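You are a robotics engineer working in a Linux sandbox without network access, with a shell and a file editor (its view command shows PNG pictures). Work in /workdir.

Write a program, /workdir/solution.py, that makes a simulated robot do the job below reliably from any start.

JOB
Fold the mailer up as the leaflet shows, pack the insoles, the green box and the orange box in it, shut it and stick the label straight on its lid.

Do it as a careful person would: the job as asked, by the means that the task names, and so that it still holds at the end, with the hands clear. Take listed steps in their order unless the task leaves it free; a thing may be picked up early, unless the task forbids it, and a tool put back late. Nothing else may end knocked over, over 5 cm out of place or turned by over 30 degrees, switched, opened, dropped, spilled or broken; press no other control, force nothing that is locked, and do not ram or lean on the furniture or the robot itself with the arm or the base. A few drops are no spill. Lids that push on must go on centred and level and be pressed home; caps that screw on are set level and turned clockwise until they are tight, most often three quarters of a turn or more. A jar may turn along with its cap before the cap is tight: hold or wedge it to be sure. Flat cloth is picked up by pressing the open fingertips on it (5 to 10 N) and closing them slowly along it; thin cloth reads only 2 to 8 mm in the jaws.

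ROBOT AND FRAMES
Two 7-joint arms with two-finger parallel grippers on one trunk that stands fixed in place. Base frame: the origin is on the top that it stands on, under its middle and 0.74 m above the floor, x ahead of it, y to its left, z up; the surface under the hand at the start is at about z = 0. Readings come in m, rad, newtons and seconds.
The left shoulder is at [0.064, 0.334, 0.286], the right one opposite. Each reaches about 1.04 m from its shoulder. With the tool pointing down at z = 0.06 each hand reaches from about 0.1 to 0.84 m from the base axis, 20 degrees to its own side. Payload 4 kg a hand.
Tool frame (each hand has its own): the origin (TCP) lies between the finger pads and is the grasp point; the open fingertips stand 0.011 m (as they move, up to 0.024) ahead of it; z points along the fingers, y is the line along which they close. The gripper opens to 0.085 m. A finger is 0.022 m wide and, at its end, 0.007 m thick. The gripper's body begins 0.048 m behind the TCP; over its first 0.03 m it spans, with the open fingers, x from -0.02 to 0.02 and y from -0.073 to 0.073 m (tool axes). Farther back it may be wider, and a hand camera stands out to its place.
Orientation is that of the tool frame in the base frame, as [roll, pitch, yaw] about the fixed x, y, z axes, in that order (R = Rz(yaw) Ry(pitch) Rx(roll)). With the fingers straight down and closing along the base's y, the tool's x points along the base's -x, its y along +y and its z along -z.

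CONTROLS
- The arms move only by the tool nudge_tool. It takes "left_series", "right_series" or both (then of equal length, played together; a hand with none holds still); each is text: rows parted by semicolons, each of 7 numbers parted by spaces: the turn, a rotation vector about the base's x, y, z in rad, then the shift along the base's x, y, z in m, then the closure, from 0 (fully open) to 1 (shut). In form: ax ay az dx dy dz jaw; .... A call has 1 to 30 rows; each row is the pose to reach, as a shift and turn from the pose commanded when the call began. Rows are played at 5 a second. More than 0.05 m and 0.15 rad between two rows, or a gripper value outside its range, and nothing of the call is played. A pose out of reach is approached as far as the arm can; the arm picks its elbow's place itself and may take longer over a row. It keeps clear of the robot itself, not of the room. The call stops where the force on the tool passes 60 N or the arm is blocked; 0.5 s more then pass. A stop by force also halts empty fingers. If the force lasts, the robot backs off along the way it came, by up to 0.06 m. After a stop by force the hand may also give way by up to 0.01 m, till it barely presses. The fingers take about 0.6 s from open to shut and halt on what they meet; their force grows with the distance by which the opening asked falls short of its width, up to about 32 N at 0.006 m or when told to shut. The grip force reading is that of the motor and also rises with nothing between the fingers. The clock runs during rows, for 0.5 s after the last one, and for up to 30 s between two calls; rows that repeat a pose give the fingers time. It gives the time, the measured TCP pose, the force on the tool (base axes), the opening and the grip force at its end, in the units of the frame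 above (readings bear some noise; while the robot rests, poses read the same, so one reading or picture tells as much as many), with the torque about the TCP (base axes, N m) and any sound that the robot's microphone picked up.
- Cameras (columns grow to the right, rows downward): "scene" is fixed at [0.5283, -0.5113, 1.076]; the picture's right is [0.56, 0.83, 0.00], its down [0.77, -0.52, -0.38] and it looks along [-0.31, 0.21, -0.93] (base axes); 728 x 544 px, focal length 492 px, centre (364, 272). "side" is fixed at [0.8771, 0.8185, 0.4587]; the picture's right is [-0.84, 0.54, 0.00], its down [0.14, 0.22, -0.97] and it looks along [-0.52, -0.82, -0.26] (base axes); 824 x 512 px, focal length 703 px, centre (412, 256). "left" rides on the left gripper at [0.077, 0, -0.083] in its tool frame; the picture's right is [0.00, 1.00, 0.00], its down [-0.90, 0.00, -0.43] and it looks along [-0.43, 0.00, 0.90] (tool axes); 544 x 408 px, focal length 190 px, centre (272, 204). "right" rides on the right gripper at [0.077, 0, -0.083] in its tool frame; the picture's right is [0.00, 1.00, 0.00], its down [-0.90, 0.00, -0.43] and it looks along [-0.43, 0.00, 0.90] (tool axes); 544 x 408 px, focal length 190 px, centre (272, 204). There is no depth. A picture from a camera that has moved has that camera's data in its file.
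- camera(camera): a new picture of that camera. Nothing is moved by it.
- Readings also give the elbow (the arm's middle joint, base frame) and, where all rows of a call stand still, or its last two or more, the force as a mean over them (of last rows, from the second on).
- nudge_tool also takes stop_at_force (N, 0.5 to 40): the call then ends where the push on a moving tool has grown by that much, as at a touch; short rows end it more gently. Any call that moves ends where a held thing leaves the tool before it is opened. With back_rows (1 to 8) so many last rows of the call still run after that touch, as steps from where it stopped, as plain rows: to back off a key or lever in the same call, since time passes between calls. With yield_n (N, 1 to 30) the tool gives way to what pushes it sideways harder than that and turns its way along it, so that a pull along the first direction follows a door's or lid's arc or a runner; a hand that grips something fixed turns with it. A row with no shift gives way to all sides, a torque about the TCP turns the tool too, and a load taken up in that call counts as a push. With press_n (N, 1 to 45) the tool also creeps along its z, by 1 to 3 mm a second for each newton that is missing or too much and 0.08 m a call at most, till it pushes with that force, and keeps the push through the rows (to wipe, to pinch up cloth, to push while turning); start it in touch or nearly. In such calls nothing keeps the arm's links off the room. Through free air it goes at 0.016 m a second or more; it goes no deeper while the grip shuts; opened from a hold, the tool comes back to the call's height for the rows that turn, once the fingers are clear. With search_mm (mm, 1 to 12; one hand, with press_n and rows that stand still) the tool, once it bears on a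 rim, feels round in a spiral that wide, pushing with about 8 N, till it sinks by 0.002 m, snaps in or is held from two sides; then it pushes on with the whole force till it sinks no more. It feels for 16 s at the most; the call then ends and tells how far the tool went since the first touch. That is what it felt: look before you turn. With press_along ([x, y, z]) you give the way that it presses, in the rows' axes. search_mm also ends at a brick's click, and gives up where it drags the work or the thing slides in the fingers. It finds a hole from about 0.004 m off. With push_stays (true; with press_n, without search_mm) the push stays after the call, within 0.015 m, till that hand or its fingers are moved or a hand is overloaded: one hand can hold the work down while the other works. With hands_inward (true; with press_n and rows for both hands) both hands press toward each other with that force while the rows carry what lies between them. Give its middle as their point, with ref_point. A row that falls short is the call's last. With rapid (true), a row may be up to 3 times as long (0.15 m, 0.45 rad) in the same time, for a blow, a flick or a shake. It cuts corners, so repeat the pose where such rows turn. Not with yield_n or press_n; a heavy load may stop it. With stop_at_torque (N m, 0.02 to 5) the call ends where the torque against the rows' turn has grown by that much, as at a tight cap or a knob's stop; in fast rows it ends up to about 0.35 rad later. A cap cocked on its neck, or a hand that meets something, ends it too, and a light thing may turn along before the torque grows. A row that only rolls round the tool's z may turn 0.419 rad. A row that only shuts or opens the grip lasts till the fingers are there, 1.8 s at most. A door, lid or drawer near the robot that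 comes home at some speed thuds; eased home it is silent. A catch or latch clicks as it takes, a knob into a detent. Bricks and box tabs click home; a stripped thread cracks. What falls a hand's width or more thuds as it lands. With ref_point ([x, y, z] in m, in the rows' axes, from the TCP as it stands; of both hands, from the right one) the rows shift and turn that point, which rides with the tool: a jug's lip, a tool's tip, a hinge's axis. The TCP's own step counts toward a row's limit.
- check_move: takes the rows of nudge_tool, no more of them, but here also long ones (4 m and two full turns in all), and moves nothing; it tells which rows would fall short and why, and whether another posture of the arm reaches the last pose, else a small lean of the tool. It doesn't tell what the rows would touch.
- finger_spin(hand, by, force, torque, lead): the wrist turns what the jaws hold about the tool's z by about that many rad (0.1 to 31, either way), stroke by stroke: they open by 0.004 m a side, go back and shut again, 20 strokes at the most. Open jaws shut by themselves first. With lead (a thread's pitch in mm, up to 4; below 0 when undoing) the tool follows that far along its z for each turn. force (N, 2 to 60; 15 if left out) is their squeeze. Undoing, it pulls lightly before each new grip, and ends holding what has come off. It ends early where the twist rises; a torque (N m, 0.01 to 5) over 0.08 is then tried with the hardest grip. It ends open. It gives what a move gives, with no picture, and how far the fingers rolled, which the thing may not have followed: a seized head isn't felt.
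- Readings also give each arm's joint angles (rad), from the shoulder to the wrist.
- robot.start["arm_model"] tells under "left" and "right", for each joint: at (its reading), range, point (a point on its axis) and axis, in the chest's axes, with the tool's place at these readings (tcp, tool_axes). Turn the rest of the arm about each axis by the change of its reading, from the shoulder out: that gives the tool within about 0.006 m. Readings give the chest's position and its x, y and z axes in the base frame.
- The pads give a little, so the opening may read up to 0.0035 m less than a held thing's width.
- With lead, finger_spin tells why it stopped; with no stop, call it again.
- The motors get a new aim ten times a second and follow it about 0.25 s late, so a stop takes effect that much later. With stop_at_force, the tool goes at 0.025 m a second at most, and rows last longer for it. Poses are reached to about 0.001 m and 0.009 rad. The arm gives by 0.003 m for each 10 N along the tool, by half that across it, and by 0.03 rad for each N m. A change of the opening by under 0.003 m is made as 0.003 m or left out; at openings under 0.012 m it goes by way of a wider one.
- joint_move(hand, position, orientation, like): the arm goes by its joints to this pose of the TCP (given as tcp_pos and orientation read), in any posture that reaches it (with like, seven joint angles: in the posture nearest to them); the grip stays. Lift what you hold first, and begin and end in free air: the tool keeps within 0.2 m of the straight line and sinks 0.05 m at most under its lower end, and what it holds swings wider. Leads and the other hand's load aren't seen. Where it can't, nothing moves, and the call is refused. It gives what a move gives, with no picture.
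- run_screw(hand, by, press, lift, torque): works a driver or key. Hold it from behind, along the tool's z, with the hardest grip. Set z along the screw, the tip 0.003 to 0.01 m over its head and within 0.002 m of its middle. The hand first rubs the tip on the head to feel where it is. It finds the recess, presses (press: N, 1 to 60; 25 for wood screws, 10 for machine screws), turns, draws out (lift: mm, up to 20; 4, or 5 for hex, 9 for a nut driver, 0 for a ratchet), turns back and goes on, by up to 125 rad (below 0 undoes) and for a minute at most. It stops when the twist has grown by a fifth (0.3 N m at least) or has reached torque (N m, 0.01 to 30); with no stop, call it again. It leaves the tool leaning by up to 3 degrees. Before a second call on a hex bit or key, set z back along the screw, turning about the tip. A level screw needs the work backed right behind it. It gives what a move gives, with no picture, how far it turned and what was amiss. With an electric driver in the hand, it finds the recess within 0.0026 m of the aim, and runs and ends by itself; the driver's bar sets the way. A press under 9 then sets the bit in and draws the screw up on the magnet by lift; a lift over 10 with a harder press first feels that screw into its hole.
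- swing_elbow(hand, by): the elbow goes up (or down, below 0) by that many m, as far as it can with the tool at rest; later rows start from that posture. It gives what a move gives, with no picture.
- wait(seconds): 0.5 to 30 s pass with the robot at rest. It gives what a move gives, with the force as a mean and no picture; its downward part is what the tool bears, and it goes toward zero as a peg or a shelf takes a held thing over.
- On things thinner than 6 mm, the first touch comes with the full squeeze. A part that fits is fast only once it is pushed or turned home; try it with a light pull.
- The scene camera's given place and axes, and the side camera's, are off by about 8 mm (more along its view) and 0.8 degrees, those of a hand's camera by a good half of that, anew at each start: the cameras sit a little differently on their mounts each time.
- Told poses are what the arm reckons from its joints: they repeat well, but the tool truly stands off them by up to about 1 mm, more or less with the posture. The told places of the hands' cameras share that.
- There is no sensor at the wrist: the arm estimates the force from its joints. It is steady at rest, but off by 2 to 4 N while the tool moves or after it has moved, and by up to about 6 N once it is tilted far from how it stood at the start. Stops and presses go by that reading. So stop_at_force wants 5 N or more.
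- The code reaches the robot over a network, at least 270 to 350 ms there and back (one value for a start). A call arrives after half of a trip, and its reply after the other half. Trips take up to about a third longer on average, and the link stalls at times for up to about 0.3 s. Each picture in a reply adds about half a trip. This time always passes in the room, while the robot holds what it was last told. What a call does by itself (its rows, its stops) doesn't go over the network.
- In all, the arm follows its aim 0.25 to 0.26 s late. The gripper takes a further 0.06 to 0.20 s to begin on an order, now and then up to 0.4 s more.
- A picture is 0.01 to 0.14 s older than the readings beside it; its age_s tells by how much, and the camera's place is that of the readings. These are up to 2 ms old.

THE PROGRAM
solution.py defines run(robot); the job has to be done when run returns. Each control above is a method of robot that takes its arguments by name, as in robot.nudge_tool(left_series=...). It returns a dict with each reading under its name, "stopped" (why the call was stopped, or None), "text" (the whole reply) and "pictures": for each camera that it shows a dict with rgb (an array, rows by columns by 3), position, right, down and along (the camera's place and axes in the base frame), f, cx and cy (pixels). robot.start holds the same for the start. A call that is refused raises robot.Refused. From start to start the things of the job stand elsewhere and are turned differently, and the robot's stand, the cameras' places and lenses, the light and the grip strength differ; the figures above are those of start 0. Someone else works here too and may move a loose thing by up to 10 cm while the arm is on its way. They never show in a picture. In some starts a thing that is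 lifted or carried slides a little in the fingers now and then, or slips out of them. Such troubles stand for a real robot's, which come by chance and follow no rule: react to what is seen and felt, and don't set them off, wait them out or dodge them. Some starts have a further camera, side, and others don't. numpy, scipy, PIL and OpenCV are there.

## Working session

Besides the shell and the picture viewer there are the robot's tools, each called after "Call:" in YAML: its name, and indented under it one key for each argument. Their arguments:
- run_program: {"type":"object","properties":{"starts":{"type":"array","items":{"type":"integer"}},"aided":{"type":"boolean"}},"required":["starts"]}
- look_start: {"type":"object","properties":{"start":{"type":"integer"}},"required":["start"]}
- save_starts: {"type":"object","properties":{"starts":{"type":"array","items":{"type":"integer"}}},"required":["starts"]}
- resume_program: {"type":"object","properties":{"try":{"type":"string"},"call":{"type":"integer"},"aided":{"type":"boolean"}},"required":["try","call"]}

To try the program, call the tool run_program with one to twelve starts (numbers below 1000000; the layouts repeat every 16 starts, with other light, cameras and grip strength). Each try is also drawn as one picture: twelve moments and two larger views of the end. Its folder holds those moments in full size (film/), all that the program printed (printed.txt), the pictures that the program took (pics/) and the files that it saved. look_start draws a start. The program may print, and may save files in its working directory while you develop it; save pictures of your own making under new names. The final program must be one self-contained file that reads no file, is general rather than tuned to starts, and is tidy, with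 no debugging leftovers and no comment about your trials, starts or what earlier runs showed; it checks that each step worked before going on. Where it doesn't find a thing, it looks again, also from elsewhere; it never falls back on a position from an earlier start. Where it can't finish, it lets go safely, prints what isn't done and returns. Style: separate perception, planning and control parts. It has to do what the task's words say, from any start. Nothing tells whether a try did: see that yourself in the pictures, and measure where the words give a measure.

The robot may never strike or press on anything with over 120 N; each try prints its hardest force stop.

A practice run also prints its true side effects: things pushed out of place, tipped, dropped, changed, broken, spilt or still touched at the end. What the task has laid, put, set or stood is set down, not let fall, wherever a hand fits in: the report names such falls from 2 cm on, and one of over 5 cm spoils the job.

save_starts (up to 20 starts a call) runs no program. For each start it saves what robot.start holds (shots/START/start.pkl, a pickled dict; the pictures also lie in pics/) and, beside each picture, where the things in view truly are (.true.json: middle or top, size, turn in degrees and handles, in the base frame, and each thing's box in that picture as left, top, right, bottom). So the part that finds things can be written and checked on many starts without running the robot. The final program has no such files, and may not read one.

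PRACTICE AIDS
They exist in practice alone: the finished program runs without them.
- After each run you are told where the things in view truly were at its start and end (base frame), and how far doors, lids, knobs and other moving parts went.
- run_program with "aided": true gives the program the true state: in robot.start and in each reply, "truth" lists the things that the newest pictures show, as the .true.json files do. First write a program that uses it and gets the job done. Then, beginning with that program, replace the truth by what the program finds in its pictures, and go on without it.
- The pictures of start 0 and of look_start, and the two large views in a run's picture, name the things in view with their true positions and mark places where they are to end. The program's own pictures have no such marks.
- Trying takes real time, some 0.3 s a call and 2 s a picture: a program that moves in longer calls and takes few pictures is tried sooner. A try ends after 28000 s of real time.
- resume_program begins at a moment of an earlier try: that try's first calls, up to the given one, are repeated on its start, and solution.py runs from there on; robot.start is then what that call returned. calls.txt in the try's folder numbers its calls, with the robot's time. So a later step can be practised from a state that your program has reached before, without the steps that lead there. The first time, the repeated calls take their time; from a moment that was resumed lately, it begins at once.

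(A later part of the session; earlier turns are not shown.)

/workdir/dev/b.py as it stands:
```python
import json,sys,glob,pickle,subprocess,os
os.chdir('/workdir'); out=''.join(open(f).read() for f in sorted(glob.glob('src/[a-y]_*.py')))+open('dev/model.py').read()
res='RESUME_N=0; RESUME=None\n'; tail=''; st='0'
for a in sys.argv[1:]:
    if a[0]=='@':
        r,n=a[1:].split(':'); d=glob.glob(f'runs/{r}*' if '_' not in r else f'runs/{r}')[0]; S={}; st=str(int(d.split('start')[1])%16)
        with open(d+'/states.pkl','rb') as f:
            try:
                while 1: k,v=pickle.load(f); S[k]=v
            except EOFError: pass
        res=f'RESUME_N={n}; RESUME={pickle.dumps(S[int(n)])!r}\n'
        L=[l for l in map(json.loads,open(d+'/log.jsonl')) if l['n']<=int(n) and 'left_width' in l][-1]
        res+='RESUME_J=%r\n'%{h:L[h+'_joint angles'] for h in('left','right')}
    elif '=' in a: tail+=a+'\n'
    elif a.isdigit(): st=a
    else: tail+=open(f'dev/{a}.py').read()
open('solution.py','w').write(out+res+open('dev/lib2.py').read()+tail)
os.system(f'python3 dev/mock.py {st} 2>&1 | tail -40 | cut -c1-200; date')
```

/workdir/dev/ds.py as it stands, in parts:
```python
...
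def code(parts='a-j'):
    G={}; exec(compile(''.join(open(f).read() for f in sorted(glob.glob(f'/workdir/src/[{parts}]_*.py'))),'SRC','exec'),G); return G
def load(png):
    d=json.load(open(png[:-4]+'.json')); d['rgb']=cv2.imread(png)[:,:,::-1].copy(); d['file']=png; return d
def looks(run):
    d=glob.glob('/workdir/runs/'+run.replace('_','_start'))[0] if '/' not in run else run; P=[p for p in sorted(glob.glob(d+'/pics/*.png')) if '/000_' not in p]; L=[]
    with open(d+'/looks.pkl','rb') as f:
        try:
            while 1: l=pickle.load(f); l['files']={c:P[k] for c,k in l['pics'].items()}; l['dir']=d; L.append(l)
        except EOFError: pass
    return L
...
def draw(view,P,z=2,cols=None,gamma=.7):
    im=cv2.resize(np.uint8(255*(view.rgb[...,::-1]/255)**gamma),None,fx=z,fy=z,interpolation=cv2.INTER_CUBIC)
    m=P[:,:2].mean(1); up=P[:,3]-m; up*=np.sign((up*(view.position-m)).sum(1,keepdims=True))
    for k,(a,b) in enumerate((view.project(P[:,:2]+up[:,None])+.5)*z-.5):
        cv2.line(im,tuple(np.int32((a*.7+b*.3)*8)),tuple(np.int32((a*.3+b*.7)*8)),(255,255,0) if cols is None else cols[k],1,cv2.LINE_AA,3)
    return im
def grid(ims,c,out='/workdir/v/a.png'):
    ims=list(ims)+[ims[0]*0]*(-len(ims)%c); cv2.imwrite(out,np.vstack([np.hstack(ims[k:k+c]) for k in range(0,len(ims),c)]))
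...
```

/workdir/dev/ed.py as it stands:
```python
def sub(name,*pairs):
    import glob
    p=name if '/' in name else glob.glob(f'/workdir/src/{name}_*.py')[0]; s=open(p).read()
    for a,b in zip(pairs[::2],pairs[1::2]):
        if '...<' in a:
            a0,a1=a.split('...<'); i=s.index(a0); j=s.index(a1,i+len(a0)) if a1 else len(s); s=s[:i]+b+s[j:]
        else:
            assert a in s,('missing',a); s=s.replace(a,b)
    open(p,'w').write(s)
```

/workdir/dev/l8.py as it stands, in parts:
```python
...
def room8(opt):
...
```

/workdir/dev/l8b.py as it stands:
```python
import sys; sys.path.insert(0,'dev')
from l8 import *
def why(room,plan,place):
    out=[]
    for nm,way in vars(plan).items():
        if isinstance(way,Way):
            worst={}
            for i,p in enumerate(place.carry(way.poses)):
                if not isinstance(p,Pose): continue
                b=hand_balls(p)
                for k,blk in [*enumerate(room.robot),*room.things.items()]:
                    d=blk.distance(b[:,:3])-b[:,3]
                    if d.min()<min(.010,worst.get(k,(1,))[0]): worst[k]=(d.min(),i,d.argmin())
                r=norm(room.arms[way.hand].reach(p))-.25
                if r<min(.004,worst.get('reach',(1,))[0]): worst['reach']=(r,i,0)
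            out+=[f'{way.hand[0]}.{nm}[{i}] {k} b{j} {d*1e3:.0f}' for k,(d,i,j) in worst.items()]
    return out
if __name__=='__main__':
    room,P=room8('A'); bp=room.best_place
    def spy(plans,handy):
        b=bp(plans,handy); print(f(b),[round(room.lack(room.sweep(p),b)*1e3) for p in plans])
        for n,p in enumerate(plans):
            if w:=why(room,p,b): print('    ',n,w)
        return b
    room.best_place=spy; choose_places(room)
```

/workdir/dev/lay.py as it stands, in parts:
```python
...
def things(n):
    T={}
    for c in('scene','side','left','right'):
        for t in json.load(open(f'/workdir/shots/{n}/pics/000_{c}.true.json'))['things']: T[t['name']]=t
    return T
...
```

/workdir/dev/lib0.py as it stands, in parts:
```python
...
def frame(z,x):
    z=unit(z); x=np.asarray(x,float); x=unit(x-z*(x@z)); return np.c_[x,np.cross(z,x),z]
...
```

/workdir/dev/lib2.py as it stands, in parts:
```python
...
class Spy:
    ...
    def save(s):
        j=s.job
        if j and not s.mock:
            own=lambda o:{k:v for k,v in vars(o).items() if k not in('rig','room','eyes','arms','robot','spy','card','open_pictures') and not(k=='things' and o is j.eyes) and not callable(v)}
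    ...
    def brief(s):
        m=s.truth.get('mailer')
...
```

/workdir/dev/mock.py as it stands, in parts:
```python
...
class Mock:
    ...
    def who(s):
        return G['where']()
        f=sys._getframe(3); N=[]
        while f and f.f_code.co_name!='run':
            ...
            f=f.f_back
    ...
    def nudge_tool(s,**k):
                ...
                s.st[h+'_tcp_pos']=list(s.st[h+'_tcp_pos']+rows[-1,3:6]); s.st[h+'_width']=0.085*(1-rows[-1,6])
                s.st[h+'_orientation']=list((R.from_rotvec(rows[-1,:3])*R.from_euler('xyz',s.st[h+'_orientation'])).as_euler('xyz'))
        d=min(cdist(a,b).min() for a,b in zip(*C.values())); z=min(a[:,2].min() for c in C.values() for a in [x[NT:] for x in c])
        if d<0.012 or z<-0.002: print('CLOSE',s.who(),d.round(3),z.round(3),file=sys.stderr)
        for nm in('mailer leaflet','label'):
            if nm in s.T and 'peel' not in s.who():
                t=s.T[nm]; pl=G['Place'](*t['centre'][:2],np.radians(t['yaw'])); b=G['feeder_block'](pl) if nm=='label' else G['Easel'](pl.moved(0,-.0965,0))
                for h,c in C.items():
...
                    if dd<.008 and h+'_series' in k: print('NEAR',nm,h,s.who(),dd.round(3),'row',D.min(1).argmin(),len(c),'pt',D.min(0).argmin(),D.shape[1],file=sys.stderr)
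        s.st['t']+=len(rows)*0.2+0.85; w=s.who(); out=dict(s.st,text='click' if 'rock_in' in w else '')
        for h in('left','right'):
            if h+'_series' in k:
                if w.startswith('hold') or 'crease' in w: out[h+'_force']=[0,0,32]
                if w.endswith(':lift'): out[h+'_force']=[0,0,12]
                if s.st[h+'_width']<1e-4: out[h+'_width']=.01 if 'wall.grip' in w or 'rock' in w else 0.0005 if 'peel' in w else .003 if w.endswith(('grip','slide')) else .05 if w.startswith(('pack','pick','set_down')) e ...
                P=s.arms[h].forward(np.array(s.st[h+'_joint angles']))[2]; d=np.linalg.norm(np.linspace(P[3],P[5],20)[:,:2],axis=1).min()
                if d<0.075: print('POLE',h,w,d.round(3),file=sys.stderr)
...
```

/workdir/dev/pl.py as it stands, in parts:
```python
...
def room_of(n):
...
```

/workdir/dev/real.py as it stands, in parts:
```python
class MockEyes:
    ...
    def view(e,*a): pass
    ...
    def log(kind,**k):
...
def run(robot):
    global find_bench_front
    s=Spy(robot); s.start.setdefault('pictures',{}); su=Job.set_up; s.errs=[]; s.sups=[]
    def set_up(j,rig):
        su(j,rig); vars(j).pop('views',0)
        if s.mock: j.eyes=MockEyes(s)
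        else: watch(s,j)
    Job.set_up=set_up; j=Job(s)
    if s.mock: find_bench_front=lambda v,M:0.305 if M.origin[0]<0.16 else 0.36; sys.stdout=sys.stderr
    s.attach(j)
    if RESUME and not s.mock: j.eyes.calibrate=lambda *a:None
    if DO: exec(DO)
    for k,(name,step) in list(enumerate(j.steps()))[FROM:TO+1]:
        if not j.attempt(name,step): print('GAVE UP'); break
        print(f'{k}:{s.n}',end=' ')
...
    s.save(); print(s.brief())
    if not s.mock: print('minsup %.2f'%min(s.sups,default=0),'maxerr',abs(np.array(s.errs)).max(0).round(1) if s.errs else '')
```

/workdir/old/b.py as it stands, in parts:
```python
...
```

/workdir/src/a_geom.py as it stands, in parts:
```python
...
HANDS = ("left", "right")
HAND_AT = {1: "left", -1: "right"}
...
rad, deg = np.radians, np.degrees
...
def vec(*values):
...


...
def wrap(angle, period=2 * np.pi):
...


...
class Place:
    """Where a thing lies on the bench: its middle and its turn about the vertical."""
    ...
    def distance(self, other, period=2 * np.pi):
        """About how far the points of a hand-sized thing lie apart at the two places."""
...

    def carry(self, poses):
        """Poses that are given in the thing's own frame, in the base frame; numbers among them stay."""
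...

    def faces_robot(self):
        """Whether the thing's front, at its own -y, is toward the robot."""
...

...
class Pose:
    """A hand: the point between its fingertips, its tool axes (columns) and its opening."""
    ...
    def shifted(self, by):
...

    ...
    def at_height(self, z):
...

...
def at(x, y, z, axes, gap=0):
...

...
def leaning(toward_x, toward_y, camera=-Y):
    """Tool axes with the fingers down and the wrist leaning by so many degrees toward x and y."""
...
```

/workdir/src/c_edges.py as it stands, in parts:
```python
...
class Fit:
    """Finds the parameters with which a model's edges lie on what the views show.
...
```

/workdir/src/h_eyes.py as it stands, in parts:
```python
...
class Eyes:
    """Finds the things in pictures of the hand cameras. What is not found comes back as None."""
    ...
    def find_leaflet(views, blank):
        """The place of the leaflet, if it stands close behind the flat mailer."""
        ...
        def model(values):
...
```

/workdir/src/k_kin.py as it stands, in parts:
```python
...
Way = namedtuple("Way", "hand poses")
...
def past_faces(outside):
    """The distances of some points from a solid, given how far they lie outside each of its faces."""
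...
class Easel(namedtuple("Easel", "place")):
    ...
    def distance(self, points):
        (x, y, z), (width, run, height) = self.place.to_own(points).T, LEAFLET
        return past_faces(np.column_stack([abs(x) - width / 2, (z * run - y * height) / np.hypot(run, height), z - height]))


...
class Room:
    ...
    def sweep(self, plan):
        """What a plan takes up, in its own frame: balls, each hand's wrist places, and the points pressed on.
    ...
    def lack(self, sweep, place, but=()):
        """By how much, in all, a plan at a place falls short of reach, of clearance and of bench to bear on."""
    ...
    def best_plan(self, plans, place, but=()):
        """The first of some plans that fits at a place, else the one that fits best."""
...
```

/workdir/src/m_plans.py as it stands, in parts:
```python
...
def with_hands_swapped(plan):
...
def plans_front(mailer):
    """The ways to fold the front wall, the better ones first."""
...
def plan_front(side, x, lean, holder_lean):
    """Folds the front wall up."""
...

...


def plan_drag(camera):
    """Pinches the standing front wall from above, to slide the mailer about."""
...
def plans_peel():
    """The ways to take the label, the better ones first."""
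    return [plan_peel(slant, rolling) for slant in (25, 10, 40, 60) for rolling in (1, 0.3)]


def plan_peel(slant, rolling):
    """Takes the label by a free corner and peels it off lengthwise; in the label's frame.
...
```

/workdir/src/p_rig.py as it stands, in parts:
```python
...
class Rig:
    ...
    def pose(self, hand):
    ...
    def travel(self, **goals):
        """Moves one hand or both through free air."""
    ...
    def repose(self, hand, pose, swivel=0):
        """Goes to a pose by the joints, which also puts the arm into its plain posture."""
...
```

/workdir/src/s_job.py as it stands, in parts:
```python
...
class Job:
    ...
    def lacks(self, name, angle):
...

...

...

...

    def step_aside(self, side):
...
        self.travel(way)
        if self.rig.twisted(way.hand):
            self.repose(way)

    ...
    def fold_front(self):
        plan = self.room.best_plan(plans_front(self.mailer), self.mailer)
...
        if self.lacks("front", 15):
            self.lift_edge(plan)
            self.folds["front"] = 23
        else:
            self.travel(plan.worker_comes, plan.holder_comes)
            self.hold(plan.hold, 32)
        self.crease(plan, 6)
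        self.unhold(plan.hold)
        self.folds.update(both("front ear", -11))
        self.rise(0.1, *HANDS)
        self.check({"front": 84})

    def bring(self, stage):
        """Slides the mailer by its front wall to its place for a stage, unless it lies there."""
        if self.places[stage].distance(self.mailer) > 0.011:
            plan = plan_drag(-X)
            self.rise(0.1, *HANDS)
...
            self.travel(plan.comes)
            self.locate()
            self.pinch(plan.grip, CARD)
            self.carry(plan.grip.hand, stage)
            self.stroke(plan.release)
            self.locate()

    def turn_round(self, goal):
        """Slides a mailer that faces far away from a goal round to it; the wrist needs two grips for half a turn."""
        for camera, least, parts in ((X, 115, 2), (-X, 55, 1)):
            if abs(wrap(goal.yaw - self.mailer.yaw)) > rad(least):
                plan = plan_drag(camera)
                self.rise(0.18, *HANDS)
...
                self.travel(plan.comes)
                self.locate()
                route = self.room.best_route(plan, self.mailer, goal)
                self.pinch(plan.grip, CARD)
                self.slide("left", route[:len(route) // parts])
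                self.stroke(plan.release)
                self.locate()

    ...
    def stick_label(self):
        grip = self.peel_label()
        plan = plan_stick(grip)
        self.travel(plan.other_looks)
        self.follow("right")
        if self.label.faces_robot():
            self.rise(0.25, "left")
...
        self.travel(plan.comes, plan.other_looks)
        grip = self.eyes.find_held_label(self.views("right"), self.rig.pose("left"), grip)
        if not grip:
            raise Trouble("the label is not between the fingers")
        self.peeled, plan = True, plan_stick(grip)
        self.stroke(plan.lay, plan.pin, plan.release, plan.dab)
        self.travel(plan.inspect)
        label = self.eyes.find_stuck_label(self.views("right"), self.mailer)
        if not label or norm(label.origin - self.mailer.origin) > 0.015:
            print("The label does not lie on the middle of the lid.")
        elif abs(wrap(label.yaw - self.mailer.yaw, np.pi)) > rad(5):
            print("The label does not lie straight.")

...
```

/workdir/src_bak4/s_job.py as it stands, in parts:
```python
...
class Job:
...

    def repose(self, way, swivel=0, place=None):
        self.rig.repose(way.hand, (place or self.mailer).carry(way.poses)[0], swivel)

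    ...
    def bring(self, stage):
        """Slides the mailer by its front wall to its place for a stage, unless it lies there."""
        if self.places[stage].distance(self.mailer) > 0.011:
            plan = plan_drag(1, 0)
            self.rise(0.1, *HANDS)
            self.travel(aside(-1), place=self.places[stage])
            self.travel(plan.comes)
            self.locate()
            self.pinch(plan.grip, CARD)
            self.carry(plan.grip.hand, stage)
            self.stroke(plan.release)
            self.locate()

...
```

```bash
cd /workdir && PYTHONPATH=dev python3 - <<'EOF'
from ed import sub
sub('m','''def aside(side):...<def plan_drag''','''def plans_aside(side):
    """Where a hand may wait, clear of the mailer and with it in view."""
    return [SimpleNamespace(waits=Way(HAND_AT[side], [at(side * 210, y, z, leaning(side * 20, lean), 85)]))
            for y, z, lean in ((-80, 150, -15), (-40, 200, -8))]


''','for rolling in (1, 0.5)]','for rolling in (1, 0.3)]')
sub('s','''    def step_aside(self, side):
        way = aside(side)
''','''    def aside(self, side, place):
        return self.room.best_plan(plans_aside(side), place).waits

    def step_aside(self, side):
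        way = self.aside(side, self.mailer)
''','self.travel(aside(-1), place=self.places[stage])','self.travel(self.aside(-1, self.places[stage]), place=self.places[stage])',
'''                self.repose(Way("right", [aside(-1).poses[0].at_height(0.2)]), place=goal)
                self.repose(Way("left", [plan.comes.poses[0].at_height(0.16)]), plan.swivel)
''','''                self.repose(self.aside(-1, goal), place=goal, over=0.05)
                self.repose(plan.comes, plan.swivel, over=0.07)
''','''self.repose(Way("left", [plan.comes.poses[0].at_height(0.25)]))''','self.repose(plan.comes, over=0.1)',
'''    def repose(self, way, swivel=0, place=None):
        self.rig.repose(way.hand, (place or self.mailer).carry(way.poses)[0], swivel)''','''    def repose(self, way, swivel=0, place=None, over=0):
        self.rig.repose(way.hand, (place or self.mailer).carry(way.poses)[0].shifted(over * Z), swivel)''',
'''        if self.lacks("front", 15):
''','''        if self.mailer.faces_robot():
            self.repose(plan.worker_comes, over=0.15)
        if self.lacks("front", 15):
''')
sub('dev/real.py',"    s.save(); print(s.brief())","    if j.rig.mirrored: print({str(k):'%.0f,%.0f,%.0f'%(*p.origin[:2]*1e3,deg(p.yaw)) for k,p in [*j.places.items(),*[('leaflet',b.place) for k,b in j.room.things.items() if k=='leaflet']]}.values())\n    s.save(); print(s.brief())")
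sub('dev/mock.py',"dd=b.distance(np.vstack(c)).min()","D=np.array([b.distance(x) for x in c]); dd=D.min()","s.who(),dd.round(3),","s.who(),dd.round(3),'row',D.min(1).argmin(),len(c),'pt',D.min(0).argmin(),D.shape[1],")
EOF
python3 dev/b.py real 8
```

```text
0:31 1:77 NEAR mailer leaflet left hold:hold 0.005 row 4 5 pt 270 299
NEAR label right lift_edge:lift 0.005 row 3 20 pt 68 299
NEAR mailer leaflet right crease:bend 0.007 row 9 13 pt 276 299
NEAR mailer leaflet right crease:relax 0.004 row 6 7 pt 278 299
NEAR label right roll_wall:roll.comes 0.006 row 4 6 pt 56 299
2:130 NEAR mailer leaflet left crease:bend 0.007 row 2 13 pt 276 299
3:185 4:202 5:219 6:236 7:263 8:279 9:295 REACH right peel_label:peel 0.242 0.38
JOINT right peel_label:peel j 4 -0.01 j6 0.75
NEAR mailer leaflet right stick_label:release 0.0 row 11 16 pt 298 299
10:316 11:318 dict_values(['280,-160,87', '283,-168,86', '318,-281,103', '296,-278,116', '255,-120,103', '255,-120,103', '280,-187,88', '251,-161,104', '251,-151,107', '243,-250,89', '229,-153,109', '
[318] t626 M(103,165,-75) 
mock ok, t 626
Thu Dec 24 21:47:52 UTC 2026
```

```bash
cd /workdir && PYTHONPATH=dev python3 - <<'EOF'
from ed import sub
sub('k','''        return past_faces(np.column_stack([abs(x) - width / 2, (z * run - y * height) / np.hypot(run, height), z - height]))''',
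'''        before = (z * run - y * height) / np.hypot(run, height)
        return past_faces(np.column_stack([abs(x) - width / 2, before, z - height])) - 0.005''')
from l8b import *
room,P=room8('A'); l=P('label'); L=Place(l.origin[0],-l.origin[1],np.pi-l.yaw)
for sl in(10,20,25,30,40):
  for r in(1,.5,.3):
    p=plan_peel(sl,r); print(sl,r,round(1e3*room.lack(room.sweep(p),L,['feeder'])),[w for w in why(room,p,L) if 'feeder' not in w])
EOF
```

```text
Traceback (most recent call last):
  File "<stdin>", line 5, in <module>
  File "/workdir/dev/l8b.py", line 2, in <module>
    from l8 import *
  File "/workdir/dev/l8.py", line 2, in <module>
    from pl import *
  File "/workdir/dev/pl.py", line 1, in <module>
    import glob,sys,time,pickle; sys.path.insert(0,'dev'); from lay import things
                                                           ^^^^^^^^^^^^^^^^^^^^^^
  File "/workdir/dev/lay.py", line 1, in <module>
    import json,numpy as np,cv2
ModuleNotFoundError: No module named 'cv2'
```

```bash
cd /workdir && python3 - <<'EOF'
import sys; sys.path.insert(0,'dev')
from l8b import *
room,P=room8('A'); l=P('label'); L=Place(l.origin[0],-l.origin[1],np.pi-l.yaw)
for sl in(10,20,25,30,40):
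  for r in(1,.5,.3):
    p=plan_peel(sl,r); print(sl,r,round(1e3*room.lack(room.sweep(p),L,['feeder'])),[w for w in why(room,p,L) if 'feeder' not in w])
EOF
grep -n "0.005$" src/k_kin.py
```

```text
10 1 68 ['l.ready[0] reach b0 -17', 'l.peel[7] reach b0 -61', 'l.peel[7] 0 b16 2']
10 0.5 39 ['l.ready[0] reach b0 -33', 'l.peel[7] reach b0 -28']
10 0.3 40 ['l.ready[0] reach b0 -34', 'l.peel[7] reach b0 -13']
20 1 54 ['l.ready[0] reach b0 -17', 'l.peel[7] reach b0 -48']
20 0.5 39 ['l.ready[0] reach b0 -33', 'l.peel[7] reach b0 -0']
20 0.3 40 ['l.ready[0] reach b0 -34']
25 1 45 ['l.ready[0] reach b0 -17', 'l.peel[7] reach b0 -39']
25 0.5 39 ['l.ready[0] reach b0 -33']
25 0.3 40 ['l.ready[0] reach b0 -34']
30 1 35 ['l.ready[0] reach b0 -17', 'l.peel[7] reach b0 -29']
30 0.5 39 ['l.ready[0] reach b0 -33']
30 0.3 40 ['l.ready[0] reach b0 -34']
40 1 34 ['l.ready[0] reach b0 -17', 'l.comes[0] 2 b14 -0', 'l.grip[0] 2 b14 -10', 'l.grip[2] 3 b14 2', 'l.peel[1] 2 b14 10', 'l.peel[7] reach b0 -8']
40 0.5 46 ['l.ready[0] reach b0 -33', 'l.comes[0] 2 b14 -0', 'l.grip[0] 2 b14 -10', 'l.grip[2] 3 b14 2', 'l.peel[1] 2 b14 1']
40 0.3 47 ['l.ready[0] reach b0 -34', 'l.comes[0] 2 b14 -0', 'l.grip[0] 2 b14 -10', 'l.grip[2] 3 b14 2', 'l.peel[1] 2 b14 -2']
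105:        return past_faces(np.column_stack([abs(x) - width / 2, before, z - height])) - 0.005
```

```bash
cd /workdir && PYTHONPATH=dev python3 - <<'EOF'
from ed import sub
sub('m','for rolling in (1, 0.3)]','for rolling in (1, 0.5)]','30 * rolling - 60','-30 * rolling')
EOF
python3 dev/b.py real 8 TRIES=2
```

```text
0:31 1:77 NEAR mailer leaflet left hold:hold 0.005 row 4 5 pt 270 299
NEAR mailer leaflet left slide 0.006 row 7 8 pt 62 299
NEAR mailer leaflet right crease:bend 0.005 row 9 13 pt 276 299
NEAR mailer leaflet right crease:relax 0.002 row 6 7 pt 278 299
NEAR mailer leaflet right step_aside 0.006 row 0 4 pt 276 299
NEAR mailer leaflet left slide 0.006 row 3 4 pt 62 299
NEAR label right roll_wall:roll.comes 0.002 row 4 6 pt 56 299
2:143 NEAR mailer leaflet left crease:relax 0.004 row 6 7 pt 290 299
NEAR mailer leaflet left crease:bend 0.003 row 2 13 pt 276 299
3:198 4:215 5:232 6:249 NEAR mailer leaflet left crease:relax 0.007 row 4 6 pt 290 299
7:276 NEAR mailer leaflet right crease:relax 0.005 row 5 6 pt 298 299
8:292 9:308 JOINT right peel_label:comes j 3 -0.74 j6 0.67
JOINT right peel_label:comes j 3 -1.01 j6 1.46
POLE right peel_label:comes 0.062
JOINT right peel_label:grip j 3 -0.99 j6 1.78
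POLE right peel_label:grip 0.064
JOINT right peel_label:peel j 3 -1.14 j6 1.61
POLE right peel_label:peel 0.035
JOINT right rise j 3 -1.34 j6 1.73
NEAR mailer leaflet right stick_label:release -0.003 row 14 16 pt 298 299
10:330 11:332 dict_values(['280,-160,87', '277,-180,86', '318,-281,104', '288,-279,118', '255,-120,103', '255,-120,102', '279,-187,88', '255,-160,109', '247,-155,107', '238,-253,89', '220,-156,114', '
[332] t654 M(103,165,-75) 
mock ok, t 654
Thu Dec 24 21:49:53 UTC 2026
```

```bash
cd /workdir && PYTHONPATH=dev python3 - <<'EOF'
from ed import sub
sub('k','z - height])) - 0.005','z - height])) - 0.003','''        rest = frame.T @ pose.axes''','''        if abs(angles[2]) > 2.4:  # the upper arm leans away from the wrist
            angles[:3] = wrap(angles[0] + np.pi), -angles[1], wrap(angles[2] + np.pi)
        rest = frame.T @ pose.axes''')
EOF
python3 dev/b.py real 8 TRIES=2
```

```text
0:31 1:77 NEAR mailer leaflet left hold:hold 0.006 row 4 5 pt 270 299
NEAR mailer leaflet right crease:bend 0.004 row 9 13 pt 276 299
NEAR mailer leaflet right crease:relax 0.001 row 6 7 pt 278 299
NEAR label right roll_wall:roll.comes 0.006 row 4 6 pt 56 299
2:140 NEAR mailer leaflet left crease:relax 0.006 row 6 7 pt 290 299
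NEAR mailer leaflet left crease:bend 0.004 row 2 13 pt 276 299
3:195 4:212 5:229 6:246 NEAR mailer leaflet left crease:relax 0.008 row 4 6 pt 290 299
7:273 NEAR mailer leaflet right crease:relax 0.005 row 5 6 pt 298 299
8:289 9:305 POLE right peel_label:comes 0.066
POLE right peel_label:comes 0.061
POLE right peel_label:grip 0.062
POLE right peel_label:peel 0.024
NEAR mailer leaflet right stick_label:release -0.002 row 13 16 pt 298 299
10:327 11:329 dict_values(['280,-160,87', '278,-176,86', '318,-281,103', '295,-289,117', '255,-120,103', '255,-120,103', '280,-187,88', '255,-160,108', '249,-150,106', '234,-253,88', '222,-151,114', '
[329] t647 M(103,165,-75) 
mock ok, t 647
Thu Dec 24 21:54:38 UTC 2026
```

Call:
run_program:
  starts: [88]
  aided: true

```text
start 88: the program ran to its end; ended at 271 s after 74 calls; force stops 0; side effects: none; picture: runs/075_start88/film.png
truly, at the start (base frame, m): mailer middle [0.103, 0.165, 0.002], turned -75.0 degrees; insoles middle [0.259, 0.51, 0.017], turned -102.0 degrees; mailer inside top [0.107, 0.166, 0.003], turned -75.0 degrees; green box middle [0.18, 0.527, 0.017], turned -102.0 degrees; orange box middle [0.097, 0.544, 0.017], turned -102.0 degrees; label middle [0.152, -0.126, 0.075], turned -65.0 degrees; mailer leaflet middle [0.481, 0.157, 0.133], turned -100.0 degrees; mailer right lid wing middle [0.282, 0.106, 0.002], turned to 0.0 degrees (shut 90.0, open 0.0); label feeder middle [0.197, -0.105, 0.038], turned -65.0 degrees; mailer right back ear middle [0.207, 0.078, 0.002], turned to 0.0 degrees (shut 90.0, open 0.0); mailer tuck flap middle [0.327, 0.226, 0.002], turned to -0.0 degrees (shut 90.0, open 0.0); mailer right inner wall middle [0.153, -0.019, 0.002], turned to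 -0.0 degrees (shut 90.0, open 0.0); mailer lid middle [0.255, 0.206, 0.002], turned to -0.0 degrees (shut 90.0, open 0.0); mailer right wall top middle [0.144, 0.013, 0.002], turned to -0.0 degrees (shut 90.0, open 0.0); mailer right outer wall middle [0.135, 0.045, 0.002], turned to -0.0 degrees (shut 90.0, open 0.0); work t-shirt middle [0.352, 0.832, 0.048], its own corners (two of the hem, then the upper outer ends) [[0.361, 0.738, 0.008], [0.333, 0.842, 0.006], [0.481, 0.751, 0.016], [0.293, 0.763, 0.005]], the middle of its top edge [0.385, 0.942, 0.008], 12% lying open
truly, at the end (base frame, m): mailer middle [0.104, 0.165, 0.002], turned -75.0 degrees; insoles middle [0.259, 0.51, 0.017], turned -102.0 degrees; mailer inside top [0.107, 0.167, 0.003], turned -75.0 degrees; green box middle [0.18, 0.527, 0.017], turned -102.0 degrees; orange box middle [0.097, 0.544, 0.017], turned -102.0 degrees; label middle [0.152, -0.126, 0.075], turned -65.0 degrees; mailer right outer wall middle [0.136, 0.046, 0.002], turned to 0.1 degrees (shut 90.0, open 0.0); mailer right back ear middle [0.208, 0.079, 0.002], turned to 0.1 degrees (shut 90.0, open 0.0); mailer front wall middle [0.027, 0.145, 0.002], turned to 0.0 degrees (shut 90.0, open 0.0); mailer back wall middle [0.18, 0.186, 0.002], turned to 0.0 degrees (shut 90.0, open 0.0); mailer right wall top middle [0.145, 0.013, 0.002], turned to -0.0 degrees (shut 90.0, open 0.0); mailer right front ear middle [0.057, 0.038, 0.002], turned to 0.0 degrees (shut 90.0, open 0.0); mailer right inner wall middle [0.153, -0.019, 0.002], turned to -0.0 degrees (shut 90.0, open 0.0); mailer right lid wing middle [0.282, 0.106, 0.002], turned to 0.0 degrees (shut 90.0, open 0.0); mailer left front ear middle [-0.001, 0.252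, 0.002], turned to 0.0 degrees (shut 90.0, open 0.0); mailer lid middle [0.256, 0.207, 0.002], turned to -0.0 degrees (shut 90.0, open 0.0)
truly, parts that move: mailer right lid wing turns from 90 (shut) to 0 (open) degrees: 0 at the start, 0 to 0 on the way, 0 at the end; mailer right back ear turns from 90 (shut) to 0 (open) degrees: 0 at the start, 0 to 0.1 on the way, 0.1 at the end; mailer tuck flap turns from 90 (shut) to 0 (open) degrees: -0 at the start, -0 to -0 on the way, -0 at the end; mailer right inner wall turns from 90 (shut) to 0 (open) degrees: -0 at the start, -0 to -0 on the way, -0 at the end; mailer lid turns from 90 (shut) to 0 (open) degrees: -0 at the start, -0 to -0 on the way, -0 at the end; mailer right wall top turns from 90 (shut) to 0 (open) degrees: -0 at the start, -0 to -0 on the way, -0 at the end; mailer right outer wall turns from 90 (shut) to 0 (open) degrees: -0 at the start, -0 to 0.1 on the way, 0.1 at the end; mailer left lid wing turns from 90 (shut) to 0 (open) degrees: 0 at the start, 0 to 0 on the way, -0 at the end
  LOOK 20 lift_edge:worker_comes 0.42:45 0.42:45 err -0.4,-0.8,-0.1
  LOOK 23 hold:hold 0.44:28 0.44:28 err 0.1,-1.1,0.1
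  LOOK 29 lift_edge:worker_comes 0.43:46 0.43:46 err -0.3,-1.0,-0.1
  LOOK 32 hold:hold 0.42:26 0.42:26 err 0.6,-1.2,0.0
While trying to fold the front wall up: the card's edge did not come up
  LOOK 53 lift_edge:worker_comes 0.43:46 0.43:46 err -0.2,-0.9,0.0
  LOOK 56 hold:hold 0.43:26 0.43:26 err 0.0,-1.5,0.1
  LOOK 62 lift_edge:worker_comes 0.41:44 0.42:44 err -0.4,-0.9,-0.0
  LOOK 65 hold:hold 0.41:25 0.41:25 err 0.3,-1.5,0.1
While trying to fold the front wall up: the card's edge did not come up
GAVE UP
dict_values(['280,-160,87', '278,-176,86', '318,-281,104', '290,-283,120', '255,-120,103', '255,-120,103', '280,-187,88', '255,-160,109', '245,-152,107', '242,-250,90', '220,-156,114', '386,-173,-80'])
[74] t270 M(104,165,-75) 
minsup 0.41 maxerr [0.6 1.5 0.1]
```

```bash
cd /workdir && cat dev/lg.py | head -30; python3 dev/lg.py 075_88 16-27; ls runs/075_start88/pics | grep png | tr '\n' ' '; ls runs/075_start88/film; cat dev/pics.py
```

```text
"""lg.py RUN lo-hi [keys]: per call tag, changes of truth and forces (mailer frame)"""
import sys,json,glob,numpy as np
ABBR={'front wall':'F','back wall':'B','lid':'L','tuck flap':'K'}
for _s,_a in(('right','+'),('left','-')):
    ABBR.update({f'{_s} front ear':'Ef'+_a,f'{_s} back ear':'Eb'+_a,f'{_s} outer wall':'O'+_a,f'{_s} wall top':'T'+_a,f'{_s} inner wall':'I'+_a,f'{_s} lid wing':'W'+_a})
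keys=sys.argv[3:]
for d in sorted(glob.glob('/workdir/runs/'+sys.argv[1].replace('_','_start') + ('' if '_' in sys.argv[1] else '*'))):
  print('##',d.split('/')[-1]); T={}; shown={}; rng=sys.argv[2]
  for l in map(json.loads,open(d+'/log.jsonl')):
    tr=l.get('truth') or []; tr=tr.get('things',[]) if isinstance(tr,dict) else tr
    for t in tr: T[t['name']]=t
    if rng[0].isdigit():
        lo,hi=map(int,rng.split('-'))
        if not lo<=l['n']<=hi: continue
    elif not any(r in l['tag'] for r in rng.split(',')): continue
    m=T.get('mailer',dict(centre=[0,0,0],yaw=90,tilt=0)); out=[]; a=np.radians(m['yaw']); R=np.array([[np.cos(a),-np.sin(a),0],[np.sin(a),np.cos(a),0],[0,0,1]])
    def ch(k,v,tol,fmt='%.0f',default=1e9):
        v=np.atleast_1d(np.array(v,float))
        if (not keys and k not in('lj','rj','lp','rp','ins','gre','ora','lab') or k in keys) and np.abs(v-shown.get(k,default)).max()>tol: shown[k]=v; out.append(k+'='+','.join(fmt%x for x in v))
    ch('M',[*np.array(m['centre'])*1e3,m['yaw'],m['tilt']],1.5)
    for n,k in ABBR.items():
        if 'mailer '+n in T: ch(k,T['mailer '+n]['now'],2,default=0)
    for n in('insoles','green box','orange box','label'):
        if n in T: t=T[n]; ch(n[:3],[*np.array(t['centre'])*1e3,t['yaw'],t['tilt'],*np.array(t.get('foot_top_z',[]))*1e3],1.5)
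    if 'left_force' in l:
        for h in('left','right'):
            ch(h[0],np.array(l[h+'_force'])@R,3,default=0); ch(h[0]+'w',l[h+'_width']*1e3,0.6,'%.1f') if l[h+'_width']<.07 else 0; ch(h[0]+'j',l[h+'_joint angles'],.05,'%.2f'); ch(h[0]+'p',np.array(l[h+'_tcp_pos'])*1e3,1)
    if out: print(l['n'],l['tag'].split(':')[-1] if l['call']!='camera' else 'cam',' '.join(out))
## 075_start88
16 cam M=103,165,2,-75,0
18 worker_comes lw=0.0 rw=0.0
21 hold r=0,-2,19
22 hold r=3,-4,33
26 hold r=-0,0,1
000_left.png 000_right.png 000_scene.png 000_side.png 004_left.png 008_right.png 009_left.png 010_right.png 014_left.png 017_right.png 018_right.png 020_left.png 025_right.png 026_left.png 030_left.png 037_right.png 038_left.png 042_left.png 058_left.png 062_right.png 063_right.png 064_left.png 068_right.png 069_left.png 073_left.png 079_right.png 080_left.png 084_left.png 00_0s.png
01_18s.png
02_34s.png
03_66s.png
04_96s.png
05_115s.png
06_134s.png
07_149s.png
08_190s.png
09_224s.png
10_256s.png
11_271s.png
"""pics.py run cols name... -> v/a.png"""
import sys,glob
from PIL import Image
d=glob.glob('/workdir/runs/'+sys.argv[1].replace('_','_start'))[0]; c=int(sys.argv[2]); N=sys.argv[3:]
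I=[Image.open(glob.glob(d+'/pics/'+n+'*.png')[0]) for n in N]; w,h=max(i.width for i in I),max(i.height for i in I)
W=Image.new('RGB',(w*c,h*-(-len(N)//c)))
for k,i in enumerate(I): W.paste(i,(w*(k%c),h*(k//c)))
W.save('/workdir/v/a.png')
```

View /workdir/runs/075_start88/film.png

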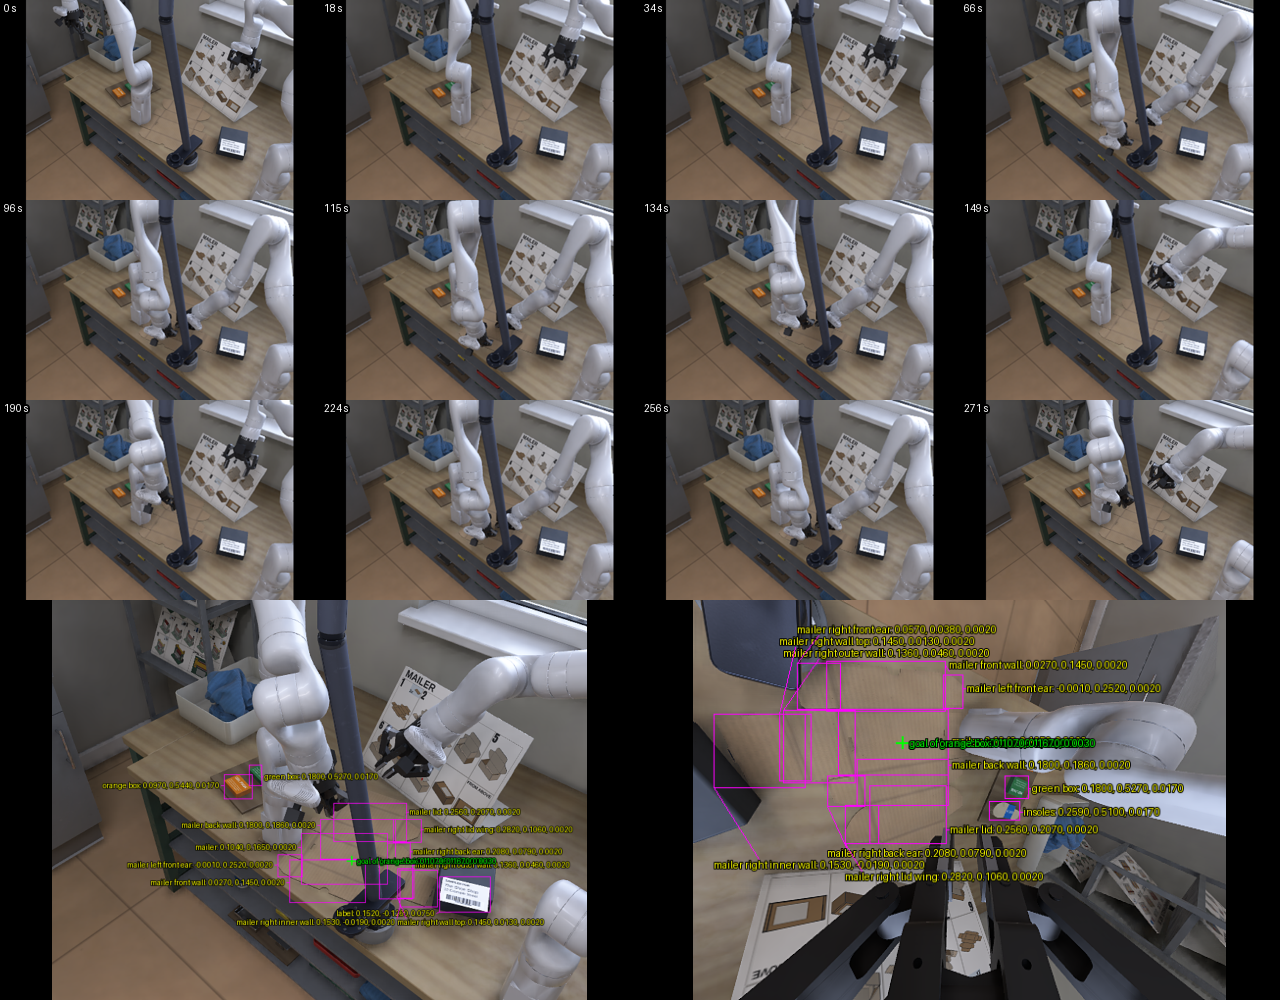

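```bash
cd /workdir && PYTHONPATH=dev python3 - <<'EOF'
from ed import sub
sub('m','''    if mailer.faces_robot():...<def plan_front(''','''    if mailer.faces_robot():
        return [with_hands_swapped(plan_front(side, x, lean, 0, slant))
                for lean, slant, x, side in itertools.product((0, 4, 7), (35, 42), (22, 45), (-1, 1))]
    return [plan_front(side, x, lean, holder_lean, 35)
            for lean, holder_lean, x, side in itertools.product((0, 4, 7, 10), (0, 8, 16), (22, 45), (-1, 1))]


''','def plan_front(side, x, lean, holder_lean):','def plan_front(side, x, lean, holder_lean, slant):','-max(35, 2 * lean)','-slant',
'''"""Folds the front wall up."""''','''"""Folds the front wall up. The fingers lean to lift its edge, and slant to press it down."""''')
EOF
python3 - <<'EOF'
import sys; sys.path.insert(0,'dev')
from l8b import *
O=list(itertools.product((0, 4, 7, 10), (0, 8, 16), (22, 45), (-1, 1)))
for n in range(16):
    room,P=room_of(n); M=P('mailer')
    if n==8: room,_=room8('A'); M=Place(M.origin[0],-M.origin[1],np.pi-M.yaw)
    L=[room.lack(room.sweep(p),M) for p in plans_front(M)]; k=np.argmin(L); print(n,O[k] if n!=8 else list(itertools.product((0, 4, 7), (35, 42), (22, 45), (-1, 1)))[k],round(L[k]*1e3,1),why(room,plans_front(M)[k],M))
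EOF
python3 dev/b.py real 8 TRIES=2 | head -3
```

```text
0 (0, 0, 22, -1) 0.0 []
1 (0, 8, 22, -1) 0.0 []
2 (0, 0, 22, -1) 0.0 []
3 (0, 0, 22, -1) 0.0 []
4 (0, 0, 22, -1) 0.0 []
5 (0, 0, 22, -1) 0.0 []
6 (0, 0, 22, -1) 0.0 []
7 (0, 0, 22, -1) 0.0 []
8 (7, 42, 22, 1) 12.7 ['r.lift[3] 3 b3 2', 'r.lift[18] reach b0 -2']
9 (0, 0, 22, 1) 0.0 []
10 (0, 0, 22, -1) 0.0 []
11 (0, 0, 22, 1) 0.0 []
12 (0, 0, 22, -1) 0.0 []
13 (0, 0, 22, -1) 0.0 []
14 (0, 0, 22, -1) 0.0 []
15 (0, 0, 22, -1) 0.0 []
JOINT left lift_edge:lift j 4 0.02 j6 0.17
0:31 1:77 NEAR mailer leaflet left hold:hold 0.006 row 4 5 pt 270 299
NEAR mailer leaflet right crease:bend 0.004 row 9 13 pt 276 299date: write error: Broken pipe
```

```bash
cd /workdir && sed -i 's/itertools.product((0, 4, 7, 10)/itertools.product((0, 4, 7)/' src/m_plans.py && python3 dev/b.py real 8 TRIES=2 | tail -3
```

```text
[329] t647 M(103,165,-75) 
mock ok, t 647
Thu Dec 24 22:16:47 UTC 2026
```

Call:
run_program:
  starts: [88]
  aided: true

```text
start 88: the program ran to its end; ended at 802 s after 311 calls; force stops 0; side effects: none; picture: runs/076_start88/film.png
truly, at the start (base frame, m): mailer middle [0.103, 0.165, 0.002], turned -75.0 degrees; insoles middle [0.259, 0.51, 0.017], turned -102.0 degrees; mailer inside top [0.107, 0.166, 0.003], turned -75.0 degrees; green box middle [0.18, 0.527, 0.017], turned -102.0 degrees; orange box middle [0.097, 0.544, 0.017], turned -102.0 degrees; label middle [0.152, -0.126, 0.075], turned -65.0 degrees; mailer leaflet middle [0.481, 0.157, 0.133], turned -100.0 degrees; mailer right lid wing middle [0.282, 0.106, 0.002], turned to 0.0 degrees (shut 90.0, open 0.0); label feeder middle [0.197, -0.105, 0.038], turned -65.0 degrees; mailer right back ear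 middle [0.207, 0.078, 0.002], turned to 0.0 degrees (shut 90.0, open 0.0); mailer tuck flap middle [0.327, 0.226, 0.002], turned to -0.0 degrees (shut 90.0, open 0.0); mailer right inner wall middle [0.153, -0.019, 0.002], turned to -0.0 degrees (shut 90.0, open 0.0); mailer lid middle [0.255, 0.206, 0.002], turned to -0.0 degrees (shut 90.0, open 0.0); mailer right wall top middle [0.144, 0.013, 0.002], turned to -0.0 degrees (shut 90.0, open 0.0); mailer right outer wall middle [0.135, 0.045, 0.002], turned to -0.0 degrees (shut 90.0, open 0.0); work t-shirt middle [0.352, 0.832, 0.048], its own corners (two of the hem, then the upper outer ends) [[0.361, 0.738, 0.008], [0.333, 0.842, 0.006], [0.481, 0.751, 0.016], [0.293, 0.763, 0.005]], the middle of its top edge [0.385, 0.942, 0.008], 12% lying open
truly, at the end (base frame, m): mailer middle [0.252, 0.148, 0.002], turned 74.0 degrees; insoles middle [0.251, 0.151, 0.011], turned 80.0 degrees; mailer inside top [0.248, 0.149, 0.003], turned 74.0 degrees; green box middle [0.251, 0.147, 0.027], turned 74.0 degrees; orange box middle [0.251, 0.147, 0.043], turned 74.0 degrees; label middle [0.152, -0.126, 0.075], turned -65.0 degrees; label feeder middle [0.197, -0.105, 0.038], turned -65.0 degrees; mailer left wall top middle [0.227, 0.061, 0.063], turned to 82.7 degrees (shut 90.0, open 0.0); mailer left back ear middle [0.201, 0.069, 0.03], turned to 89.4 degrees (shut 90.0, open 0.0); mailer left outer wall middle [0.226, 0.058, 0.032], turned to 89.6 degrees (shut 90.0, open 0.0); mailer left inner wall middle [0.228, 0.065, 0.034], turned to 96.5 degrees (shut 90.0, open 0.0); mailer left lid wing middle [0.228, 0.07, 0.039], turned to 91.4 degrees (shut 90.0, open 0.0); mailer left front ear middle [0.254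, 0.053, 0.031], turned to 89.4 degrees (shut 90.0, open 0.0); mailer back wall middle [0.205, 0.161, 0.032], turned to 91.2 degrees (shut 90.0, open 0.0); mailer lid middle [0.251, 0.148, 0.061], turned to 90.5 degrees (shut 90.0, open 0.0); goods board middle [0.185, 0.526, 0.005], turned -102.0 degrees
truly, parts that move: mailer right lid wing turns from 90 (shut) to 0 (open) degrees: 0 at the start, -23.3 to 159 on the way, 91.3 at the end; mailer right back ear turns from 90 (shut) to 0 (open) degrees: 0 at the start, -36.8 to 160.4 on the way, 90.1 at the end; mailer tuck flap turns from 90 (shut) to 0 (open) degrees: -0 at the start, -0 to 137.4 on the way, 89.1 at the end; mailer right inner wall turns from 90 (shut) to 0 (open) degrees: -0 at the start, -0 to 120.1 on the way, 96.3 at the end; mailer lid turns from 90 (shut) to 0 (open) degrees: -0 at the start, -49.1 to 91.5 on the way, 90.5 at the end; mailer right wall top turns from 90 (shut) to 0 (open) degrees: -0 at the start, -1.1 to 98.6 on the way, 82.9 at the end; mailer right outer wall turns from 90 (shut) to 0 (open) degrees: -0 at the start, -0.2 to 90.5 on the way, 89.6 at the end; mailer left lid wing turns from 90 (shut) to 0 (open) degrees: 0 at the start, 0 to 158.9 on the way, 91.4 at the end
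  LOOK 20 lift_edge:worker_comes 0.41:41 0.41:41 err -0.6,-0.8,-0.1
  LOOK 23 hold:hold 0.38:21 0.39:21 err -0.2,-1.0,-0.0
0:32 1:80 2:125 3:171 4:188 5:205 6:222 7:249 8:265 9:283   TXT 287 peel_label:comes right hand out of reach, approached as far as the arm can: row 24 (row 24: the arm would meet the robot's body; short by 0.001 m and 0.087 rad)
While trying to stick the label on: a pose is out of reach
  TXT 292 attempt right hand out of reach, approached as far as the arm can: row 1 (row 1: the arm would meet the robot's body; short by 0.015 m and 0.0 rad)
  TXT 293 attempt right hand out of reach, approached as far as the arm can: row 1 (row 1: the arm would meet the robot's body; short by 0.037 m and 0.0 rad)
  TXT 305 peel_label:comes right hand out of reach, approached as far as the arm can: row 24 (row 24: the arm would meet the robot's body; short by 0.001 m and 0.105 rad)
While trying to stick the label on: a pose is out of reach
  TXT 307 attempt right hand out of reach, approached as far as the arm can: row 1 (row 1: the arm would meet the robot's body; short by 0.015 m and 0.0 rad)
  TXT 308 attempt right hand out of reach, approached as far as the arm can: row 1 (row 1: the arm would meet the robot's body; short by 0.035 m and 0.0 rad)
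GAVE UP
dict_values(['280,-160,87', '286,-160,85', '302,-163,80', '255,-120,103', '255,-120,103', '255,-160,92', '255,-150,112', '255,-180,70', '250,-150,108'])
[311] t802 M(252,148,74) F89 B91 L90 K89 Ef+90 Eb+90 O+90 T+83 I+96 W+91 Ef-89 Eb-89 O-90 T-83 I-96 W-91
minsup 0.39 maxerr [1.4 1.4 0.6]
```

```bash
cd /workdir && python3 - <<'EOF'
import sys,json; sys.path.insert(0,'dev')
for l in map(json.loads,open('runs/076_start88/log.jsonl')):
    if 283<=l['n']<=288 and 'right_elbow' in l: print(l['n'],l['tag'],l['right_tcp_pos'],l['right_elbow'],l['right_joint angles'])
from ds import *
G=code(); globals().update(G)
ims=[]
for r in('075_88','076_88'):
    l=looks(r)[1]; e=Eyes({},True); e.mounts=l['mounts']
    def mir(p):
        c={n:vec(1,-1,1)*p[n] for n in('position','right','down','along')}; return {**p,**c,'right':-c['right'],'rgb':p['rgb'][:,::-1].copy(),'cx':544-p['cx']}
    V=[e.view(h,mir(load(l['files'][h])),{k:Pose(*v[1:]) for k,v in l['hands'].items()}) for h in HANDS]
    F=[]; o=Fit.refine
    def rf(s,*a,**k): o(s,*a,**k); F.append(s)
    Fit.refine=rf; p=e.find_leaflet(V,Place(.103,-.165,rad(-105))); Fit.refine=o
    for f in F: print(f.values.round(3),round(f.support,2),round(f.score,1))
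    f=max(F,key=lambda f:f.score); ims+=[draw(v,f.model(f.values),1) for v in V]
grid(ims,2)
EOF
```

```text
284 peel_label [0.2874, 0.011, 0.2116] [0.2079, -0.2541, 0.6722] [0.511, 0.415, -0.651, 1.759, 0.288, 1.058, -0.012]
285 peel_label:ready [0.1191, -0.1095, 0.1707] [0.0639, -0.35, 0.7061] [1.503, -0.045, -0.127, 2.464, 0.393, 0.661, -3.053]
287 peel_label:comes [0.0781, -0.1051, 0.1567] [0.0301, -0.139, 0.6599] [1.765, 0.485, -0.672, 2.318, 0.796, 1.232, -0.948]
288 attempt [0.0781, -0.105, 0.1567] [0.0301, -0.139, 0.6599] [1.765, 0.485, -0.672, 2.318, 0.796, 1.232, -0.948]
[ 0.384 -0.121 -1.398] 0.62 17.6
[ 0.384 -0.121 -1.398] 0.62 17.6
[ 0.405 -0.242 -1.398] 0.52 9.1
[ 0.381 -0.105 -1.399] 0.41 12.3
[ 0.384 -0.124 -1.401] 0.64 18.3
[ 0.381 -0.106 -1.401] 0.42 12.8
[ 0.384 -0.124 -1.401] 0.64 18.3
[ 0.403 -0.236 -1.401] 0.52 9.6
```

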